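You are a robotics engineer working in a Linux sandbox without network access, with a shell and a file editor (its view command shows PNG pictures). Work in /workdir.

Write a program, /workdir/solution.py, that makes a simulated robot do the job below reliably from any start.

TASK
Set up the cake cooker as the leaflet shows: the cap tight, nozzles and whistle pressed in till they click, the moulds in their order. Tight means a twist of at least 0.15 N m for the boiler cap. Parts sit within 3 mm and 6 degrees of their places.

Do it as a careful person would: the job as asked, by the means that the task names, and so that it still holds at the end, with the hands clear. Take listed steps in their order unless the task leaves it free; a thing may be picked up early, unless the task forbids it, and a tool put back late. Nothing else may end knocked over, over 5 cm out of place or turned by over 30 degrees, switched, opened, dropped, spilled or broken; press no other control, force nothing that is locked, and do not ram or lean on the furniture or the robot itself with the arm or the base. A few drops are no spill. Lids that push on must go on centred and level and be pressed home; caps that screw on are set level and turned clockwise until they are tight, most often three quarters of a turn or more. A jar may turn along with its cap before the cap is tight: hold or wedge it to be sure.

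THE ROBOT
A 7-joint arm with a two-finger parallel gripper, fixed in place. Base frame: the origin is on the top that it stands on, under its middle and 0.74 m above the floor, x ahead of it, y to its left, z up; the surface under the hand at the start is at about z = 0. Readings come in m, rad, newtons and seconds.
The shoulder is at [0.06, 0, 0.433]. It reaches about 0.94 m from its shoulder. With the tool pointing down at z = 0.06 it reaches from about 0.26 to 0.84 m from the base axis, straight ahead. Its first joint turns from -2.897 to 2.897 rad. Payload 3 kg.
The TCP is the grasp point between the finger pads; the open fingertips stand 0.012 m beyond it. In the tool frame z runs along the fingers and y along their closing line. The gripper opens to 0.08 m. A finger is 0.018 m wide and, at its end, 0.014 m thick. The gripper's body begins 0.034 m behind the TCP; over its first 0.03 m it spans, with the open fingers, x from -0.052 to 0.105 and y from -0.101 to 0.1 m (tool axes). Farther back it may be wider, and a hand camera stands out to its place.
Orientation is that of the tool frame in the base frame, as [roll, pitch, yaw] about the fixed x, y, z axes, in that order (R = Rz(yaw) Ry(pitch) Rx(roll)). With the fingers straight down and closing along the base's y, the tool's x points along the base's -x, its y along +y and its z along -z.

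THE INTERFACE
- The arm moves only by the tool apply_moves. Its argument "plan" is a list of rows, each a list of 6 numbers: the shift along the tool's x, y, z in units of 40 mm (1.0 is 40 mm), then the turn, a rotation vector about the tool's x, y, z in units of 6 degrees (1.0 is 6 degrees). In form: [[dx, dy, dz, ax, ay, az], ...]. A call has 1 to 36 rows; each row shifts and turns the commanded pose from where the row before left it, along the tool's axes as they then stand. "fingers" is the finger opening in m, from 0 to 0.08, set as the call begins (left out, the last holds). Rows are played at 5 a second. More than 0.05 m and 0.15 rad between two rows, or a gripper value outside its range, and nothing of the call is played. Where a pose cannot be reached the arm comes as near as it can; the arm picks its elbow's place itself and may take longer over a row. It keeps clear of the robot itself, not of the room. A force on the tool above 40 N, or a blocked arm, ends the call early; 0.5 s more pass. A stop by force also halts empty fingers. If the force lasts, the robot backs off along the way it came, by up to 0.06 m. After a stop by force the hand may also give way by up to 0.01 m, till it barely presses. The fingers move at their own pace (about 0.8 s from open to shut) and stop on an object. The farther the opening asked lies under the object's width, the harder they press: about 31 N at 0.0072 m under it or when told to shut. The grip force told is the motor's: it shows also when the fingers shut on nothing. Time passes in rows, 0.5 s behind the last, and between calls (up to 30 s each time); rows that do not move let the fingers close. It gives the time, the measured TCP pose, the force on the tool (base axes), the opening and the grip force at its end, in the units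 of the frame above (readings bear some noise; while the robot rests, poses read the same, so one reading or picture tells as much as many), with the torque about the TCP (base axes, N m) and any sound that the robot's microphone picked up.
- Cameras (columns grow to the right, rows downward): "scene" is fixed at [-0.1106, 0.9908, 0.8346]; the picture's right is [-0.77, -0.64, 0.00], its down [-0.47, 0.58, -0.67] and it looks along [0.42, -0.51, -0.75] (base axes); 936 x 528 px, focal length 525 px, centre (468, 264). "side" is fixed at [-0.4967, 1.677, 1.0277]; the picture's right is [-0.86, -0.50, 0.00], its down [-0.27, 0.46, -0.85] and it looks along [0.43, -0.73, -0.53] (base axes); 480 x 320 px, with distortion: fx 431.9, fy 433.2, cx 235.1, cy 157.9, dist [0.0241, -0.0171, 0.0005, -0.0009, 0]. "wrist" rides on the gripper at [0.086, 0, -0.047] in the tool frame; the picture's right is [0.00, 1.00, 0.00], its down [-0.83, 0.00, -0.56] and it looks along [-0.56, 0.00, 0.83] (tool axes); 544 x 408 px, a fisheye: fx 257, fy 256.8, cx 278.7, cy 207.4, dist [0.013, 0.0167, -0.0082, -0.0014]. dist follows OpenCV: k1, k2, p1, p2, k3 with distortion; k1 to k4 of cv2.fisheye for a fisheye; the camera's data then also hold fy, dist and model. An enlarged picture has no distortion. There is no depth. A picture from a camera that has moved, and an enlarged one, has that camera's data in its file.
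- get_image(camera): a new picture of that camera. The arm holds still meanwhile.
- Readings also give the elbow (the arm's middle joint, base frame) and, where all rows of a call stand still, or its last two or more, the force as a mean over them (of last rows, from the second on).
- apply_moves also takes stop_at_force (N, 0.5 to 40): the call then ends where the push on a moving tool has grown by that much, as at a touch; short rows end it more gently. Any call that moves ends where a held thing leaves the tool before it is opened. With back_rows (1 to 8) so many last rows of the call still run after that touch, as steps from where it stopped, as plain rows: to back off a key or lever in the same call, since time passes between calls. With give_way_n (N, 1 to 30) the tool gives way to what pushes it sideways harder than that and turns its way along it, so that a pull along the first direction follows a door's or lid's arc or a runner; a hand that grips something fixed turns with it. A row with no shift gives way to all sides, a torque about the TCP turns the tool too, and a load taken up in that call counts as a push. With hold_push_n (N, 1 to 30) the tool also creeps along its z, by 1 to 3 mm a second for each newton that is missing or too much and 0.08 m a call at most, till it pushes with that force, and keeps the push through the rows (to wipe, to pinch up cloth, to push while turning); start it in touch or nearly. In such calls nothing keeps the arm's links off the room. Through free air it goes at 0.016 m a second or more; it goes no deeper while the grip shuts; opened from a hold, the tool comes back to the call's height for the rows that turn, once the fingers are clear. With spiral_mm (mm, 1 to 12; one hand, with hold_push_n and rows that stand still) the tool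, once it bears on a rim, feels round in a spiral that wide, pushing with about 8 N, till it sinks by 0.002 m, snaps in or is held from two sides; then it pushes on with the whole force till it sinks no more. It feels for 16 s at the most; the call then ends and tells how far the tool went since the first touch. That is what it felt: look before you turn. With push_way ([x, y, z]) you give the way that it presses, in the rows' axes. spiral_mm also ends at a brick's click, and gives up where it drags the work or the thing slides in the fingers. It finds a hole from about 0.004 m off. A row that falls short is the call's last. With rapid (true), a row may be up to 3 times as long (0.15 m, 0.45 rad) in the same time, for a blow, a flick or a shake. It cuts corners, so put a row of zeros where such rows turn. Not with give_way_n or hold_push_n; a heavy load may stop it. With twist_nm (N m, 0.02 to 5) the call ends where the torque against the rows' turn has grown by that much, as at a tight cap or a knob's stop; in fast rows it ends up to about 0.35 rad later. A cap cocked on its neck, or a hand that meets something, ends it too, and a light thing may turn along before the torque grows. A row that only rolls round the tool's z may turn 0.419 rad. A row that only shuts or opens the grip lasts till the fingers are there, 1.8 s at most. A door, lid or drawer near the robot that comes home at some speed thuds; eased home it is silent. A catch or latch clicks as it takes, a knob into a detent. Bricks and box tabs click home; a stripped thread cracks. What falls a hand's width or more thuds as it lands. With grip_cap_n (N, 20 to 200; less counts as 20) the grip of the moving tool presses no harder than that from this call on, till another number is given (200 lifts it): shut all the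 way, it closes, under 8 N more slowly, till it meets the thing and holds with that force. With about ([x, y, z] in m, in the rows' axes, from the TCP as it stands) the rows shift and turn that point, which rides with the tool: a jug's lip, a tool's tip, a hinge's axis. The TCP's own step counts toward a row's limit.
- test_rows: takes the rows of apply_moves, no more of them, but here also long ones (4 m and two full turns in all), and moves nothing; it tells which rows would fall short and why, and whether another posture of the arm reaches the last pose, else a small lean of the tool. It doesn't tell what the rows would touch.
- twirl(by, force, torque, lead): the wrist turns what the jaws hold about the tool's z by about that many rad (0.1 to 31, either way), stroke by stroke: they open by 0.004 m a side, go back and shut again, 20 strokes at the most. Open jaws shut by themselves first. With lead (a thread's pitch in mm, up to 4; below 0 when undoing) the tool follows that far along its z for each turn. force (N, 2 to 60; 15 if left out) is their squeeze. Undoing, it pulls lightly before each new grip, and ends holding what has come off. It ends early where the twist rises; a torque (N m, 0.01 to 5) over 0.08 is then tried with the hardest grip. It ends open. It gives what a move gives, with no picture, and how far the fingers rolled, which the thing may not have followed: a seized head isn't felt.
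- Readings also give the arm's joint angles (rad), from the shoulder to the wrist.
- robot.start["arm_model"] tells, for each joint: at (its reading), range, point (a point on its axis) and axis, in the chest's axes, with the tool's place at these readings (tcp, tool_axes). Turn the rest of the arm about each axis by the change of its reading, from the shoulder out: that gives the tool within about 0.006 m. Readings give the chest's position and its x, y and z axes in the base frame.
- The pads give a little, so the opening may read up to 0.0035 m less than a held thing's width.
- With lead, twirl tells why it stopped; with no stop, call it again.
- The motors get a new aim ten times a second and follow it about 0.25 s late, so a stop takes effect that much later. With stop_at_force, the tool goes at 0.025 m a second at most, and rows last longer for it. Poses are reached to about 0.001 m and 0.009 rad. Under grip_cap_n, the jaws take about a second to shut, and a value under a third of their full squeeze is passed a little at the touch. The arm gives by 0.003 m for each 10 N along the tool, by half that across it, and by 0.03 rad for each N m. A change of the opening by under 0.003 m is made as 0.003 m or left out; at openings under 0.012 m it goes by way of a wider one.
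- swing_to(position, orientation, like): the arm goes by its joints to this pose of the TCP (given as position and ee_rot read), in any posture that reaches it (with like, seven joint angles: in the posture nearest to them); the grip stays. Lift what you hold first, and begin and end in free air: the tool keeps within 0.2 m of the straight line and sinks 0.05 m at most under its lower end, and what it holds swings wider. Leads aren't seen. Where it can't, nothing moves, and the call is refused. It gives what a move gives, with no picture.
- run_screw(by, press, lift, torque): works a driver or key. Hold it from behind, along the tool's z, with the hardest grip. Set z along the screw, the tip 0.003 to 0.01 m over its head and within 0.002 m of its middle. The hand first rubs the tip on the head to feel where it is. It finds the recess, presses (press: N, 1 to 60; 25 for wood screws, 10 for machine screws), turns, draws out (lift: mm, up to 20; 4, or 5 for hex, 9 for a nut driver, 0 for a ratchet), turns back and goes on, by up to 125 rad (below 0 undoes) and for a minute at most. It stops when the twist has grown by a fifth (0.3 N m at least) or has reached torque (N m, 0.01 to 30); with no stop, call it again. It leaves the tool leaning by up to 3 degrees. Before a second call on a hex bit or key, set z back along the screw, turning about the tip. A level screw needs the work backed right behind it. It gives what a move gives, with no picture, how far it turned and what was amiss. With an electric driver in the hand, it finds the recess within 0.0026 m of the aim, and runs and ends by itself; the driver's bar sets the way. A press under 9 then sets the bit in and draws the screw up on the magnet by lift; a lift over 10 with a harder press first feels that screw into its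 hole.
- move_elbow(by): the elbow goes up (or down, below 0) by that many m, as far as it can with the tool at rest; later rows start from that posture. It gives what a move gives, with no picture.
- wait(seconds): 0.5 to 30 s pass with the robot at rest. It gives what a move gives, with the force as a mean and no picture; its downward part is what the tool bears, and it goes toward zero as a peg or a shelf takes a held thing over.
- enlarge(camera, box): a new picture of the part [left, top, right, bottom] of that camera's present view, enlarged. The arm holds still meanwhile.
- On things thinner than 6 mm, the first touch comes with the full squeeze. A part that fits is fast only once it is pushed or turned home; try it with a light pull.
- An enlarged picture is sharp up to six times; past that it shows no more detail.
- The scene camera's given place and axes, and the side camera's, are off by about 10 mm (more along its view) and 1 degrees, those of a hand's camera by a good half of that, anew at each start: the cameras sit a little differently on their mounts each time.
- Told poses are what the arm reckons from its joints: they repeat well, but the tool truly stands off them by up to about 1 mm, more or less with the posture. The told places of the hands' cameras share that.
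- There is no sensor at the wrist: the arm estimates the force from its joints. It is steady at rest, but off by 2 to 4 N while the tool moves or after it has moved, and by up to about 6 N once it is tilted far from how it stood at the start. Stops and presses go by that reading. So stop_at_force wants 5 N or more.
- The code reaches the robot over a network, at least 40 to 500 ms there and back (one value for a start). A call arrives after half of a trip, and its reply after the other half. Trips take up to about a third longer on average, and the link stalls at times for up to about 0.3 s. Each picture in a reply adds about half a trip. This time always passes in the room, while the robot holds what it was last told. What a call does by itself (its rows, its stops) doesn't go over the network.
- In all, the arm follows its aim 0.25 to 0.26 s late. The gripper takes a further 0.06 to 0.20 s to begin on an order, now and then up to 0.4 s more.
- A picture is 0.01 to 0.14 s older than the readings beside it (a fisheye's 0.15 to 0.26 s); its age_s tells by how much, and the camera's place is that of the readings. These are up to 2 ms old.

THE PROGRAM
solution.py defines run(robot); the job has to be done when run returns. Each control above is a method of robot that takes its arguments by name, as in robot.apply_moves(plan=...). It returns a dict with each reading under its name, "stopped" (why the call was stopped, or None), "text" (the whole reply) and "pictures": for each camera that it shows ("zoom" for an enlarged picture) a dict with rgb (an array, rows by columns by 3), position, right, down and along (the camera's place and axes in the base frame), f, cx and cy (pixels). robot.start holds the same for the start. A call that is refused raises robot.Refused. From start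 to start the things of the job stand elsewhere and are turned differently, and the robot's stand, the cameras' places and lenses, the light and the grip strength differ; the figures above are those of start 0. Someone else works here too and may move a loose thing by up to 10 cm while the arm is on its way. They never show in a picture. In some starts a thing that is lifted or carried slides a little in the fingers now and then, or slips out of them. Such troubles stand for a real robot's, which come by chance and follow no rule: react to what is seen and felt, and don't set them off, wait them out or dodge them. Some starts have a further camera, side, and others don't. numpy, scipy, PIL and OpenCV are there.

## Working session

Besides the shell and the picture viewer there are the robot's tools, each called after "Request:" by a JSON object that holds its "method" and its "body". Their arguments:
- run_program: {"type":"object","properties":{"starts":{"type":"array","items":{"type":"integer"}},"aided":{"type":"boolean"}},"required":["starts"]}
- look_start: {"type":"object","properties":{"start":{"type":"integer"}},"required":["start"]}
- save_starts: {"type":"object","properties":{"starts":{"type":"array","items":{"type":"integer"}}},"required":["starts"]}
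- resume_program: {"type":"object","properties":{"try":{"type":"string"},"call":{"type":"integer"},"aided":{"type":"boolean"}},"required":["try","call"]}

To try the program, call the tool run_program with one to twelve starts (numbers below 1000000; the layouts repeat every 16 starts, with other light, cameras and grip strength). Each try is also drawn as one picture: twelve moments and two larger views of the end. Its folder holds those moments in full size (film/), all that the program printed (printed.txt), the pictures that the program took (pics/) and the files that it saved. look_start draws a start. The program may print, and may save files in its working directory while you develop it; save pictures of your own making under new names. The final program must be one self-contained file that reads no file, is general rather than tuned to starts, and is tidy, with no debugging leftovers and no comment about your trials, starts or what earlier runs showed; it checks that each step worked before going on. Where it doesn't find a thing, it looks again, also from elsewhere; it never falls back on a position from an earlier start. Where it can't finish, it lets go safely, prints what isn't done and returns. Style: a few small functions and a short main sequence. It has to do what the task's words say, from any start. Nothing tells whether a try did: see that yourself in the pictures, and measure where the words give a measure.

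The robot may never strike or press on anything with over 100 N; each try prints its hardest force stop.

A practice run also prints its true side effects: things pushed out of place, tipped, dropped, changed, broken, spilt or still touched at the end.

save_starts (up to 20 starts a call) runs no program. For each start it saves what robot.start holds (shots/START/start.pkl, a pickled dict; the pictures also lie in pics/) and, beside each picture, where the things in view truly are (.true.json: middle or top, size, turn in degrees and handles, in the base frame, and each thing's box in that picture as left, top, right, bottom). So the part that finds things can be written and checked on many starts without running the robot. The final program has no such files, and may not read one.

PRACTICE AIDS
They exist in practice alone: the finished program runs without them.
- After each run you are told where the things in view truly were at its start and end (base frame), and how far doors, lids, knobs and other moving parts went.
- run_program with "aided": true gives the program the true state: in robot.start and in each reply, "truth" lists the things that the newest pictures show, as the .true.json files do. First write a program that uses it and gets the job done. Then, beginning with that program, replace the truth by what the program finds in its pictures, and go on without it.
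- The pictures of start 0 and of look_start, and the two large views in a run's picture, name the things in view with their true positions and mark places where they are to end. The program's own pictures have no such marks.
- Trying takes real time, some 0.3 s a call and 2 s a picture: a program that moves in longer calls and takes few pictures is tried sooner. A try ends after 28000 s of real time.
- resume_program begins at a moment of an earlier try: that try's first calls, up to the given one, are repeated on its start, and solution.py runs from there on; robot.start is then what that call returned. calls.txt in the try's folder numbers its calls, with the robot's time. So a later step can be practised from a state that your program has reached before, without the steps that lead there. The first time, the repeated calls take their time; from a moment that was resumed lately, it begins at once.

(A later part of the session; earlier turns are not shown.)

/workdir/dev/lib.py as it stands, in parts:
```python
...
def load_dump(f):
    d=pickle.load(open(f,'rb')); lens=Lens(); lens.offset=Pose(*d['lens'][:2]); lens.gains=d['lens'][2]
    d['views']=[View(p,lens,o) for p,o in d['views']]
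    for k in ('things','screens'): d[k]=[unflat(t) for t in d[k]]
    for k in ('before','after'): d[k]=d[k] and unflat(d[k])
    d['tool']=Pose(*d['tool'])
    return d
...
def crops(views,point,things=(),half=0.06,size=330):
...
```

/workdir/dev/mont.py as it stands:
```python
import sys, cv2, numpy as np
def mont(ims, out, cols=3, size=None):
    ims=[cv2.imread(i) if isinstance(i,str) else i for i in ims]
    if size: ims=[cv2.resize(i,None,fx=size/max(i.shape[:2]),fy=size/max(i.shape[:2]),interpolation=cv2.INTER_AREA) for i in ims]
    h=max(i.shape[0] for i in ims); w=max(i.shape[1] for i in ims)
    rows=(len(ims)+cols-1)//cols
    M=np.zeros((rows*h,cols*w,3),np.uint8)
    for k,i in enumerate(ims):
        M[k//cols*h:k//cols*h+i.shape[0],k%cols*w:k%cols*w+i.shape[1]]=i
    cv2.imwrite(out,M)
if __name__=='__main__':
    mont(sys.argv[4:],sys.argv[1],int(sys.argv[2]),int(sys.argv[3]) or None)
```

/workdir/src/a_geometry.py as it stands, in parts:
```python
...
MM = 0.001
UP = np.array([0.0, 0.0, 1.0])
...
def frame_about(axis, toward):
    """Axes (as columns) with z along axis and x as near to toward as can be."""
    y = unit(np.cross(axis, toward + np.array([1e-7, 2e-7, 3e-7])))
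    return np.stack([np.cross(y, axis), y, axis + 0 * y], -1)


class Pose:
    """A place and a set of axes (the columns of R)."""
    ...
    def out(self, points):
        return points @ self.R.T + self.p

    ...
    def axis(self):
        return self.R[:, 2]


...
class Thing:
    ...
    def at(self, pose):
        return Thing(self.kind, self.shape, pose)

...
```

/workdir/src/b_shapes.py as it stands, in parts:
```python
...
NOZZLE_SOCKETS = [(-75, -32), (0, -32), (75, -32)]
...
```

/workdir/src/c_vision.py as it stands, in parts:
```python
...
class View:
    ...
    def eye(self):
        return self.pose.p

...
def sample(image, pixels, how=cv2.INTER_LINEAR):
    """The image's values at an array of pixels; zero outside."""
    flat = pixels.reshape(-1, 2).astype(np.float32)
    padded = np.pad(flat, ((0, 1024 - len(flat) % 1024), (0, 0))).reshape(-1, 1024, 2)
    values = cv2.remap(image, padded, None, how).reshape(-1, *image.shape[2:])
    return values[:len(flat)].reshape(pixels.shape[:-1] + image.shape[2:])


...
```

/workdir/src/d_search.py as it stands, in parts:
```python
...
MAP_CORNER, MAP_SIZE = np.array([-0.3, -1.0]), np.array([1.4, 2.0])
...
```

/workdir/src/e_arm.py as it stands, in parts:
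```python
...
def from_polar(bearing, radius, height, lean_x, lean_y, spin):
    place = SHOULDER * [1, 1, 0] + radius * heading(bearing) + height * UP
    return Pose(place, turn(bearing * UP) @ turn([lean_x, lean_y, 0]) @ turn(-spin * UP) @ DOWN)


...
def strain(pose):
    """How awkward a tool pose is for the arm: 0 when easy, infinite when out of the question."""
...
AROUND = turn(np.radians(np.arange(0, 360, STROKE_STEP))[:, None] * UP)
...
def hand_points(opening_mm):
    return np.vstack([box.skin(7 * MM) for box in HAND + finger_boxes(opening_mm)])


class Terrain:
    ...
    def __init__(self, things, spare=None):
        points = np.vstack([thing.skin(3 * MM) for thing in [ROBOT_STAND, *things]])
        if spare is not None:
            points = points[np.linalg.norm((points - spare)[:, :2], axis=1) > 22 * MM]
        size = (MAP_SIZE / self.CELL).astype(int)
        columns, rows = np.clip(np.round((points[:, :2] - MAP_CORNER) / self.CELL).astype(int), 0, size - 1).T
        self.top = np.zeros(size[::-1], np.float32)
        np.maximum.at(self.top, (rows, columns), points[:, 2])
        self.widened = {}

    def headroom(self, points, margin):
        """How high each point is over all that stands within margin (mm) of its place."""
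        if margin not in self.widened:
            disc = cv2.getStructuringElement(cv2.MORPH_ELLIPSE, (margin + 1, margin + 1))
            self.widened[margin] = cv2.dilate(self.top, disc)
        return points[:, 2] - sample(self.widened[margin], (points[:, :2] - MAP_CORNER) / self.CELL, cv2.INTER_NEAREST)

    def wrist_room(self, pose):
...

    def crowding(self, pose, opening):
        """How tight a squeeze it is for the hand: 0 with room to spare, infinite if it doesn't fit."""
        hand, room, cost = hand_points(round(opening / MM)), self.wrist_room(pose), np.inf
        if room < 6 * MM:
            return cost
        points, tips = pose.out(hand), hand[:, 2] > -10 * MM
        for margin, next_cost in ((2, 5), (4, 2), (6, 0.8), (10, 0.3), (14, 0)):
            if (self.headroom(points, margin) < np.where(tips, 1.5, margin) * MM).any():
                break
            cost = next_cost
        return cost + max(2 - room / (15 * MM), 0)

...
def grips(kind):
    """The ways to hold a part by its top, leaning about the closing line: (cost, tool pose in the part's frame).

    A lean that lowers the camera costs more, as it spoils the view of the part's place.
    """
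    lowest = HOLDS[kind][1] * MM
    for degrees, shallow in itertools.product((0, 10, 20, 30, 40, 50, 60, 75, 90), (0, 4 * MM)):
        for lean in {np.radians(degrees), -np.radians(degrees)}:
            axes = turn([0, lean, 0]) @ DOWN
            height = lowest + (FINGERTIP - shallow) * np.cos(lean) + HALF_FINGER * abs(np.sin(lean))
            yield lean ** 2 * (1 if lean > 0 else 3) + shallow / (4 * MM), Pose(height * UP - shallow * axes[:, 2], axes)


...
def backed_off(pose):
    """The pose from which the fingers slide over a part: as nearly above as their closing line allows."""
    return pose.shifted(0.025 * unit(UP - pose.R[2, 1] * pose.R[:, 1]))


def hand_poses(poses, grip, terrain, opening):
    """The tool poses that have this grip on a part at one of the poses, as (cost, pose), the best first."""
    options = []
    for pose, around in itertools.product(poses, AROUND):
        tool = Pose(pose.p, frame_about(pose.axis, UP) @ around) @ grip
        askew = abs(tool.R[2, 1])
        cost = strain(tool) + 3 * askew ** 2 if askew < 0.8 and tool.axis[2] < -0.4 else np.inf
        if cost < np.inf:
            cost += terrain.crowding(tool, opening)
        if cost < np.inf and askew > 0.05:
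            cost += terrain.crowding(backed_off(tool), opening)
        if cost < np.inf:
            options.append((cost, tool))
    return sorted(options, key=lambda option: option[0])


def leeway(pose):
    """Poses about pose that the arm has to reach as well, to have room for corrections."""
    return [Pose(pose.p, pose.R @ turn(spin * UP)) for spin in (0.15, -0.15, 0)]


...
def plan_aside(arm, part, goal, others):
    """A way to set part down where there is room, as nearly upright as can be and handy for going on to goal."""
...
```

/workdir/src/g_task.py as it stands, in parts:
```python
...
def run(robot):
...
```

```bash
cd /workdir && grep -v "^      \. " runs/020_start115/log.txt | sed -n '/DROPPED/,$p' | head -24 | cut -c1-170; echo; grep -v "^      \. " runs/020_start124/log.txt | sed -n '/DROPPED cap/,/STEP whistle/p' | grep -v "dump\|stroke" | head -22| cut -c1-170;  echo; grep -v "^      \. " runs/020_start124/log.txt | sed -n '/DROPPED lid/,$p' | grep -v "examine\|boiler\|lowered" | head -40| cut -c1-170; cat dev/v10.py; cat dev/data.py
```

```text
   TROUBLE DROPPED cap [0.314 0.23  0.157] t 117.9
   look about [0.314 0.23  0.157]
   boiler [-0.13  0.06 -0.  ] 0.71
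   dump 3 stock
   found cap [0.4357 0.2586 0.0111] 0 0.71 False
   STEP cap t 141.4 cpu 20
   plan cap False 5.3 [0.6  0.46 0.02 0.14 0.11 0.9 ] [0.74 0.34 0.11 0.06 0.17 0.33] 0.047
   dump 4 examine
   examine cap [ 0.27 -0.2  -0.96] tilt 0.0 0.0 belief 0.71
   dump 5 examine
   examine cap [ 0.08  0.07 -0.3 ] tilt 0.4 1.0 belief 0.74
   dump 6 boiler
   boiler [-0.04  0.24  0.  ] 0.78
   dump 7 examine
   examine cap [-0.39  0.08  0.24] tilt 0.2 0.0 belief 0.73
   dump 8 boiler
   boiler [-0.12  0.12  0.  ] 0.76
   lowered True [-0.1  0.1  7. ]
   dump 9 examine
   examine cap [ 0.13 -0.09 -0.21] tilt 0.1 0.4 belief 0.73
   dump 10 boiler
   boiler [-0.11  0.    0.  ] 0.77
   lowered True [-0.8  0.4  7. ]
   dump 11 examine

   TROUBLE DROPPED cap [ 0.469 -0.018  0.136] t 109.4
   look about [ 0.469 -0.018  0.136]
   boiler [-0.27 -0.16  0.  ] 0.76
   found cap [0.4755 0.0227 0.0141] 0 0.43 True
   STEP cap t 129.0 cpu 21
   plan cap False 3.87 [ 0.05  0.42  0.02 -0.45  0.53 -0.7 ] [-0.3   0.38  0.11 -0.69  0.11 -1.41] 0.047
   examine cap [  2.9  -24.26   8.02] tilt 0.0 0.0 belief 0.06
   TROUBLE the cap isn't where it was [0.476 0.023 0.088] t 141.1
   look about [0.476 0.023 0.014]
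   boiler [-0.03 -0.08  0.  ] 0.76
   found cap [ 0.4826 -0.0658  0.0098] 0 0.85 False
   STEP cap t 162.9 cpu 24
   plan cap False 1.13 [-0.15  0.43  0.02 -0.07  0.34 -0.21] [-0.3   0.38  0.11  0.17  0.3   0.51] 0.047
   examine cap [ 1.03  0.39 -1.2 ] tilt 0.0 0.0 belief 0.93
   examine cap [-0.38 -0.29 -0.01] tilt 0.7 0.7 belief 0.88
   boiler [ 0.27 -0.12  0.  ] 0.78
   examine cap [0.08 0.37 0.79] tilt 0.3 0.6 belief 0.91
   boiler [0.06 0.25 0.  ] 0.72
   lowered True [-0.5 -0.3  0.4]
   examine cap [-0.16 -0.29  0.23] tilt 0.0 0.5 belief 0.87
   STEP cap t 203.3 cpu 26
   STEP whistle t 373.5 cpu 27

   TROUBLE DROPPED lid [ 0.273 -0.064  0.23 ] t 848.9
   look about [ 0.273 -0.064  0.23 ]
   verify pusher [-0.6 -0.4 -0.2] 0.2 0.87 2.57
   verify green mould [ 0.7 -0.5  0.3] 0.2 0.92 2.89
   verify pink mould [-0.2  0.2  0.2] 0.2 0.94 3.0
   verify yellow mould [ 0.8 -0.   0.1] 0.2 0.87 3.0
   dump 65 stock
   LACKING ['lid']
   dump 66 stock
   found lid [ 0.1539 -0.1188  0.0205] 127 0.51 False
   LACKING ['lid']
   look about [ 0.154 -0.119  0.021]
   verify pusher [0. 0. 0.] 0.0 0.0 0.0
   verify green mould [ 1.  -0.5 -0. ] 0.3 0.91 1.53
   verify pink mould [-0.1 -0.4 -0. ] 0.4 0.84 0.53
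   verify yellow mould [ 0.8 -0.3  0.2] 0.2 0.83 0.36
   dump 67 stock
   LACKING ['lid']
   look about [ 0.349 -0.058  0.042]
   verify pusher [-0.9 -0.2  0.1] 0.1 0.82 2.58
   verify green mould [ 0.6 -0.3  0.3] 0.2 0.91 3.0
   verify pink mould [-0.4  0.3  0.3] 0.2 0.92 3.0
   verify yellow mould [ 0.6 -0.   0.2] 0.2 0.81 3.0
   dump 68 stock
   LACKING ['lid']
   look about [0.572 0.134 0.004]
   verify pusher [0. 0. 0.] 0.0 0.0 0.0
   verify green mould [0. 0. 0.] 0.0 0.0 0.0
   verify pink mould [0. 0. 0.] 0.0 0.0 0.0
   verify yellow mould [ 0. -0.  0.] 0.1 0.42 0.06
   dump 69 stock
   LACKING ['lid']
   look about [ 0.16  -0.277  0.002]
   verify pusher [0. 0. 0.] 0.0 0.0 0.0
   verify green mould [0. 0. 0.] 0.0 0.0 0.0
   verify pink mould [-0.2  0.4 -0.1] 0.3 0.65 0.19
   verify yellow mould [ 0.7 -0.9  0.1] 0.6 0.87 1.31
   dump 70 stock
   found lid [ 0.1543 -0.1191  0.0207] 127 0.63 False
   STEP lid t 979.8 cpu 77
exec(open('/workdir/dev/data.py').read())
# raw and overlay crops of a lying pusher
ims=[]
for name,pl in (('018_start89/d002',(0.503,0.64)),('018_start87/d002',(0.503,0.70))):
    d=load_dump('/workdir/runs/'+name+'_stock.pkl'); F=[t for t in d['things'] if t.kind in FURNISHINGS]; place=np.r_[pl,0]
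    c=[c for p in spots_of_colour('pusher',84,d['views'],F,5) for c in part_at('pusher',p,84,d['views'],F)]
    s,g=max(c,key=lambda c:c[0]); print(round(s,2),g.middle.round(4),g.pose.axis.round(2),[np.round(likeness(g,v),2).tolist() for v in d['views']])
    for th in ([],[g]):
        C=crops(d['views'],place+[0,0,0.01],th,0.06,400); ims+=(C+[C[0]*0]*3)[:3]
mont(ims,'/workdir/dev/m.png',3)
exec(open('/workdir/dev/lib.py').read())
def layout_truth(s):
    return true_things([json.load(open(g))['things'] for g in glob.glob(f'/workdir/shots/{s%16}/pics/*.true.json')])
def pics_views(folder,lens):
    out=[]
    for g in sorted(glob.glob(folder+'/pics/*_zoom.json')):
        j=json.load(open(g)); j={k:np.array(v) if isinstance(v,list) else v for k,v in j.items()}
        j['rgb']=cv2.imread(g[:-5]+'.png')[:,:,::-1].copy(); out.append(View(j,lens,0.08))
    return out
FOLDERS=sorted(glob.glob('/workdir/runs/014_*')+glob.glob('/workdir/runs/015_*'))
def start_of(f): return int(f.split('start')[1].split('/')[0])
```

```bash
cd /workdir && cat > dev/v12.py <<'EOF'
exec(open('/workdir/dev/data.py').read())
ims=[]
for name,pl in (('020_start115/d003_stock',(0.4357,0.2586,0.011)),('020_start115/d004_examine',(0.4357,0.2586,0.011)),('020_start115/d005_examine',None),('020_start124/d003_stock',(0.4755,0.0227,0.014)),('020_start124/d070_stock',(0.154,-0.119,0.02)),('020_start124/d066_stock',(0.154,-0.119,0.02))):
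    d=load_dump('/workdir/runs/'+name+'.pkl'); place=np.array(pl) if pl else d['after'].middle
    ims+=crops(d['views'],place,[],0.05,300)[:3]
mont(ims,'/workdir/dev/m.png',4)
EOF
OMP_NUM_THREADS=1 python3 dev/v12.py
```

```text
(no output)
```

View /workdir/dev/m.png

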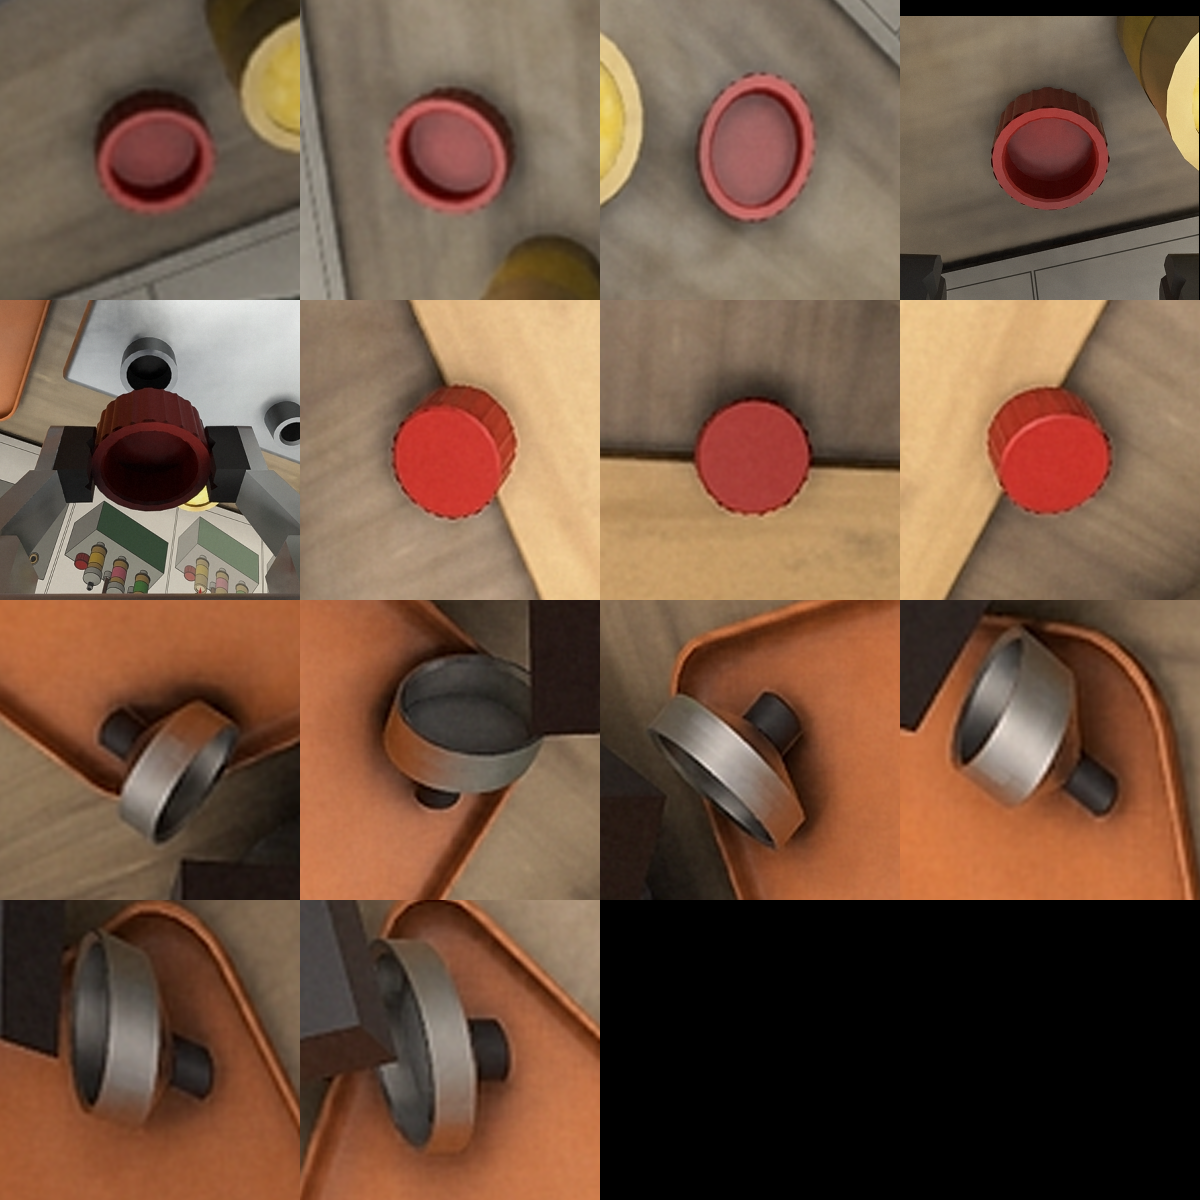

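```bash
cd /workdir && cat > dev/prof3.py <<'EOF'
exec(open('/workdir/dev/data.py').read())
import cProfile,pstats
log=print
class A:
    pose=from_polar(0.7,0.5,0.3,0,0,-0.8); spin=-0.8
    def reaches(s,p): return True
d=load_dump('/workdir/runs/019_start105/d042_examine.pkl'); things=[t for t in d['things'] if t.kind!='nozzle']; part=d['after']
goal=Pose([t for t in things if t.kind=='boiler'][0].pose.out(np.r_[NOZZLE_SOCKETS[2],87]*MM),np.eye(3))
cProfile.run('plan_aside(A(),part,goal,things)','/tmp/p')
pstats.Stats('/tmp/p').sort_stats('cumtime').print_stats(22)
EOF
OMP_NUM_THREADS=1 python3 dev/prof3.py | cut -c1-150 | grep -v "^$"; grep -v "^      \. " runs/020_start111/log.txt | sed -n '/DROPPED/,$p' | grep -v "dump\|verify" | sed -n '1,8p;52,72p' | cut -c1-170
```

```text
plan nozzle True 2.68 [ 1.07  0.61  0.03 -0.74  0.25 -1.24] [ 1.08  0.58  0.03  0.29  0.04 -1.16] 0.053
Sun Dec 27 00:22:04 2026    /tmp/p
         115465333 function calls (114284563 primitive calls) in 84.748 seconds
   Ordered by: cumulative time
   List reduced from 231 to 22 due to restriction <22>
   ncalls  tottime  percall  cumtime  percall filename:lineno(function)
        1    0.000    0.000   84.748   84.748 {built-in method builtins.exec}
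        1    0.000    0.000   84.748   84.748 <string>:1(<module>)
        1    0.000    0.000   84.748   84.748 <string>:1134(plan_aside)
       53    0.058    0.001   84.318    1.591 <string>:1085(transfers)
     4876    1.266    0.000   82.923    0.017 <string>:1064(hand_poses)
        5    0.000    0.000   45.327    9.065 <string>:1103(plan_transfer)
3095048/1914452    0.972    0.000   39.864    0.000 {built-in method builtins.sorted}
   431460    2.308    0.000   39.431    0.000 <string>:50(frame_about)
       48    0.000    0.000   39.269    0.818 <string>:1138(onward_cost)
    52377    1.798    0.000   30.984    0.001 <string>:996(crowding)
    76264    0.935    0.000   21.083    0.000 <string>:862(strain)
   191043    8.953    0.000   20.706    0.000 <string>:986(headroom)
   128664    0.390    0.000   12.589    0.000 <string>:848(wrist_frame)
   191043    0.941    0.000   11.239    0.000 <string>:507(sample)
    52400    0.091    0.000    8.964    0.000 <string>:993(wrist_room)
    90516    1.534    0.000    7.853    0.000 <string>:820(polar)
    76264    0.814    0.000    4.881    0.000 <string>:854(wrist_bend)
   602453    1.443    0.000    4.310    0.000 <string>:34(unit)
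   TROUBLE DROPPED whistle [0.384 0.609 0.199] t 279.3
   look about [0.384 0.609 0.199]
   found whistle [0.3747 0.6045 0.0188] 90 0.69 True
   STEP whistle t 296.0 cpu 25
   plan whistle True 4.42 [ 1.08  0.66  0.03  0.03 -0.12 -0.2 ] [ 1.09  0.58  0.03  0.04  0.12 -2.83] 0.028
   TROUBLE no grip on the whistle fits [0.377 0.61  0.247] t 296.0
   look about [0.375 0.605 0.019]
   found whistle [0.3746 0.604  0.0179] 89 0.71 True
   look about [0.375 0.604 0.019]
   found whistle [0.3749 0.6037 0.0177] 90 0.71 True
   STEP whistle t 758.6 cpu 349
   plan whistle True 3.51 [ 1.08  0.66  0.02 -0.    0.01 -0.21] [ 1.09  0.58  0.03 -0.    0.   -2.83] 0.028
   TROUBLE no grip on the whistle fits [0.368 0.606 0.247] t 758.6
   look about [0.375 0.604 0.018]
   found whistle [0.3747 0.6045 0.0185] 91 0.68 True
   STEP whistle t 805.5 cpu 383
   plan whistle True 8.09 [ 1.06  0.7   0.03 -0.08  0.36 -0.23] [ 1.15  0.6   0.03 -0.37  0.14 -1.2 ] 0.08
   examine whistle [-0.16 -0.18 -1.  ] tilt 91.3 89.5 belief 0.82
   TROUBLE the part isn't in the fingers as it should be [0.402 0.605 0.024] t 840.4
   look about [0.402 0.605 0.024]
   board [ 0.3227  0.596  -0.    ] -90.4 0.7
   refuted pusher [0.411 0.575 0.051]
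   refuted nozzle [0.194 0.555 0.024]
   refuted nozzle [0.234 0.646 0.024]
   found nozzle [0.2064 0.5523 0.0251] 0 0.8 False
   found nozzle [0.2476 0.6424 0.0239] 0 0.75 False
   found whistle [0.3891 0.5992 0.0184] 89 0.66 True
   found pusher [0.4629 0.565  0.0114] 87 0.49 False
   LACKING ['pusher']
```

```bash
cd /workdir && python3 - <<'EOF'
p='src/e_arm.py'; s=open(p).read()
a=s.index('def hand_poses'); b=s.index('def leeway')
s=s[:a]+'''def hand_poses(poses, grip, terrain, opening):
    """The tool poses that have this grip on a part at one of the poses, as (cost, pose), the best first."""
    options = []
    for pose in poses:
        axes = frame_about(pose.axis, UP) @ AROUND
        for tool in map(Pose, pose.p + axes @ grip.p, axes @ grip.R):
            askew = abs(tool.R[2, 1])
            if askew < 0.8 and tool.axis[2] < -0.4 and terrain.may_fit(tool, opening):
                cost = strain(tool) + 3 * askew ** 2
                for stop in [tool, backed_off(tool)][:2 if askew > 0.05 else 1]:
                    cost += terrain.crowding(stop, opening) if cost < np.inf else 0
                options.append((cost, tool))
    return sorted((option for option in options if option[0] < np.inf), key=lambda option: option[0])


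'''+s[b:]
s=s.replace('''        return points[:, 2] - sample(self.widened[margin], (points[:, :2] - MAP_CORNER) / self.CELL, cv2.INTER_NEAREST)
''','''        return points[:, 2] - self.widened[margin].take(self.cells(points), mode="clip")
''')
s=s.replace('''        size = (MAP_SIZE / self.CELL).astype(int)
        columns, rows = np.clip(np.round((points[:, :2] - MAP_CORNER) / self.CELL).astype(int), 0, size - 1).T
        self.top = np.zeros(size[::-1], np.float32)
        np.maximum.at(self.top, (rows, columns), points[:, 2])
        self.widened = {}
''','''        self.top, self.widened = np.zeros((MAP_SIZE[::-1] / self.CELL).astype(int), np.float32), {}
        np.maximum.at(self.top.ravel(), self.cells(points).clip(0, self.top.size - 1), points[:, 2])

    def cells(self, points):
        columns, rows = ((points[:, :2] - MAP_CORNER) / self.CELL + 0.5).astype(int).T
        return rows * self.top.shape[1] + columns
''')
s=s.replace('''    def crowding(self, pose, opening):''','''    def may_fit(self, pose, opening):
        """A quick test with a few of the hand's points."""
        return self.headroom(pose.out(hand_points(round(opening / MM))[::23]), 2).min() > 0

    def crowding(self, pose, opening):''')
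s=s.replace("itertools.product((0, 10, 20, 30, 40, 50, 60, 75, 90), (0, 4 * MM))","itertools.product((0, 10, 20, 30, 40, 50, 60, 75, 90), (0, 4 * MM, 8 * MM))")
open(p,'w').write(s)
EOF
OMP_NUM_THREADS=1 python3 dev/prof3.py | cut -c1-150 | grep -v "^$" | head -20; python3 -c "
exec(open('/workdir/dev/lib.py').read())
print(len(hand_points(40)))"
```

```text
plan nozzle True 2.68 [ 1.07  0.61  0.03 -0.74  0.25 -1.24] [ 1.08  0.58  0.03  0.29  0.04 -1.16] 0.053
Sun Dec 27 00:23:29 2026    /tmp/p
         36729567 function calls (36123521 primitive calls) in 41.791 seconds
   Ordered by: cumulative time
   List reduced from 233 to 22 due to restriction <22>
   ncalls  tottime  percall  cumtime  percall filename:lineno(function)
        1    0.000    0.000   41.791   41.791 {built-in method builtins.exec}
        1    0.000    0.000   41.791   41.791 <string>:1(<module>)
        1    0.000    0.000   41.791   41.791 <string>:1138(plan_aside)
       53    0.074    0.001   41.364    0.780 <string>:1089(transfers)
     5829    0.632    0.000   39.767    0.007 <string>:1069(hand_poses)
917508/311636    0.300    0.000   27.971    0.000 {built-in method builtins.sorted}
       48    0.000    0.000   27.868    0.581 <string>:1142(onward_cost)
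    41750    1.776    0.000   23.020    0.001 <string>:1001(crowding)
   294747    1.209    0.000   15.722    0.000 <string>:987(headroom)
        5    0.000    0.000   13.762    2.752 <string>:1107(plan_transfer)
   294753   11.570    0.000   12.474    0.000 <string>:983(cells)
    45945    0.547    0.000   12.143    0.000 <string>:862(strain)
    97082    0.511    0.000    8.569    0.000 <string>:50(frame_about)
6828
```

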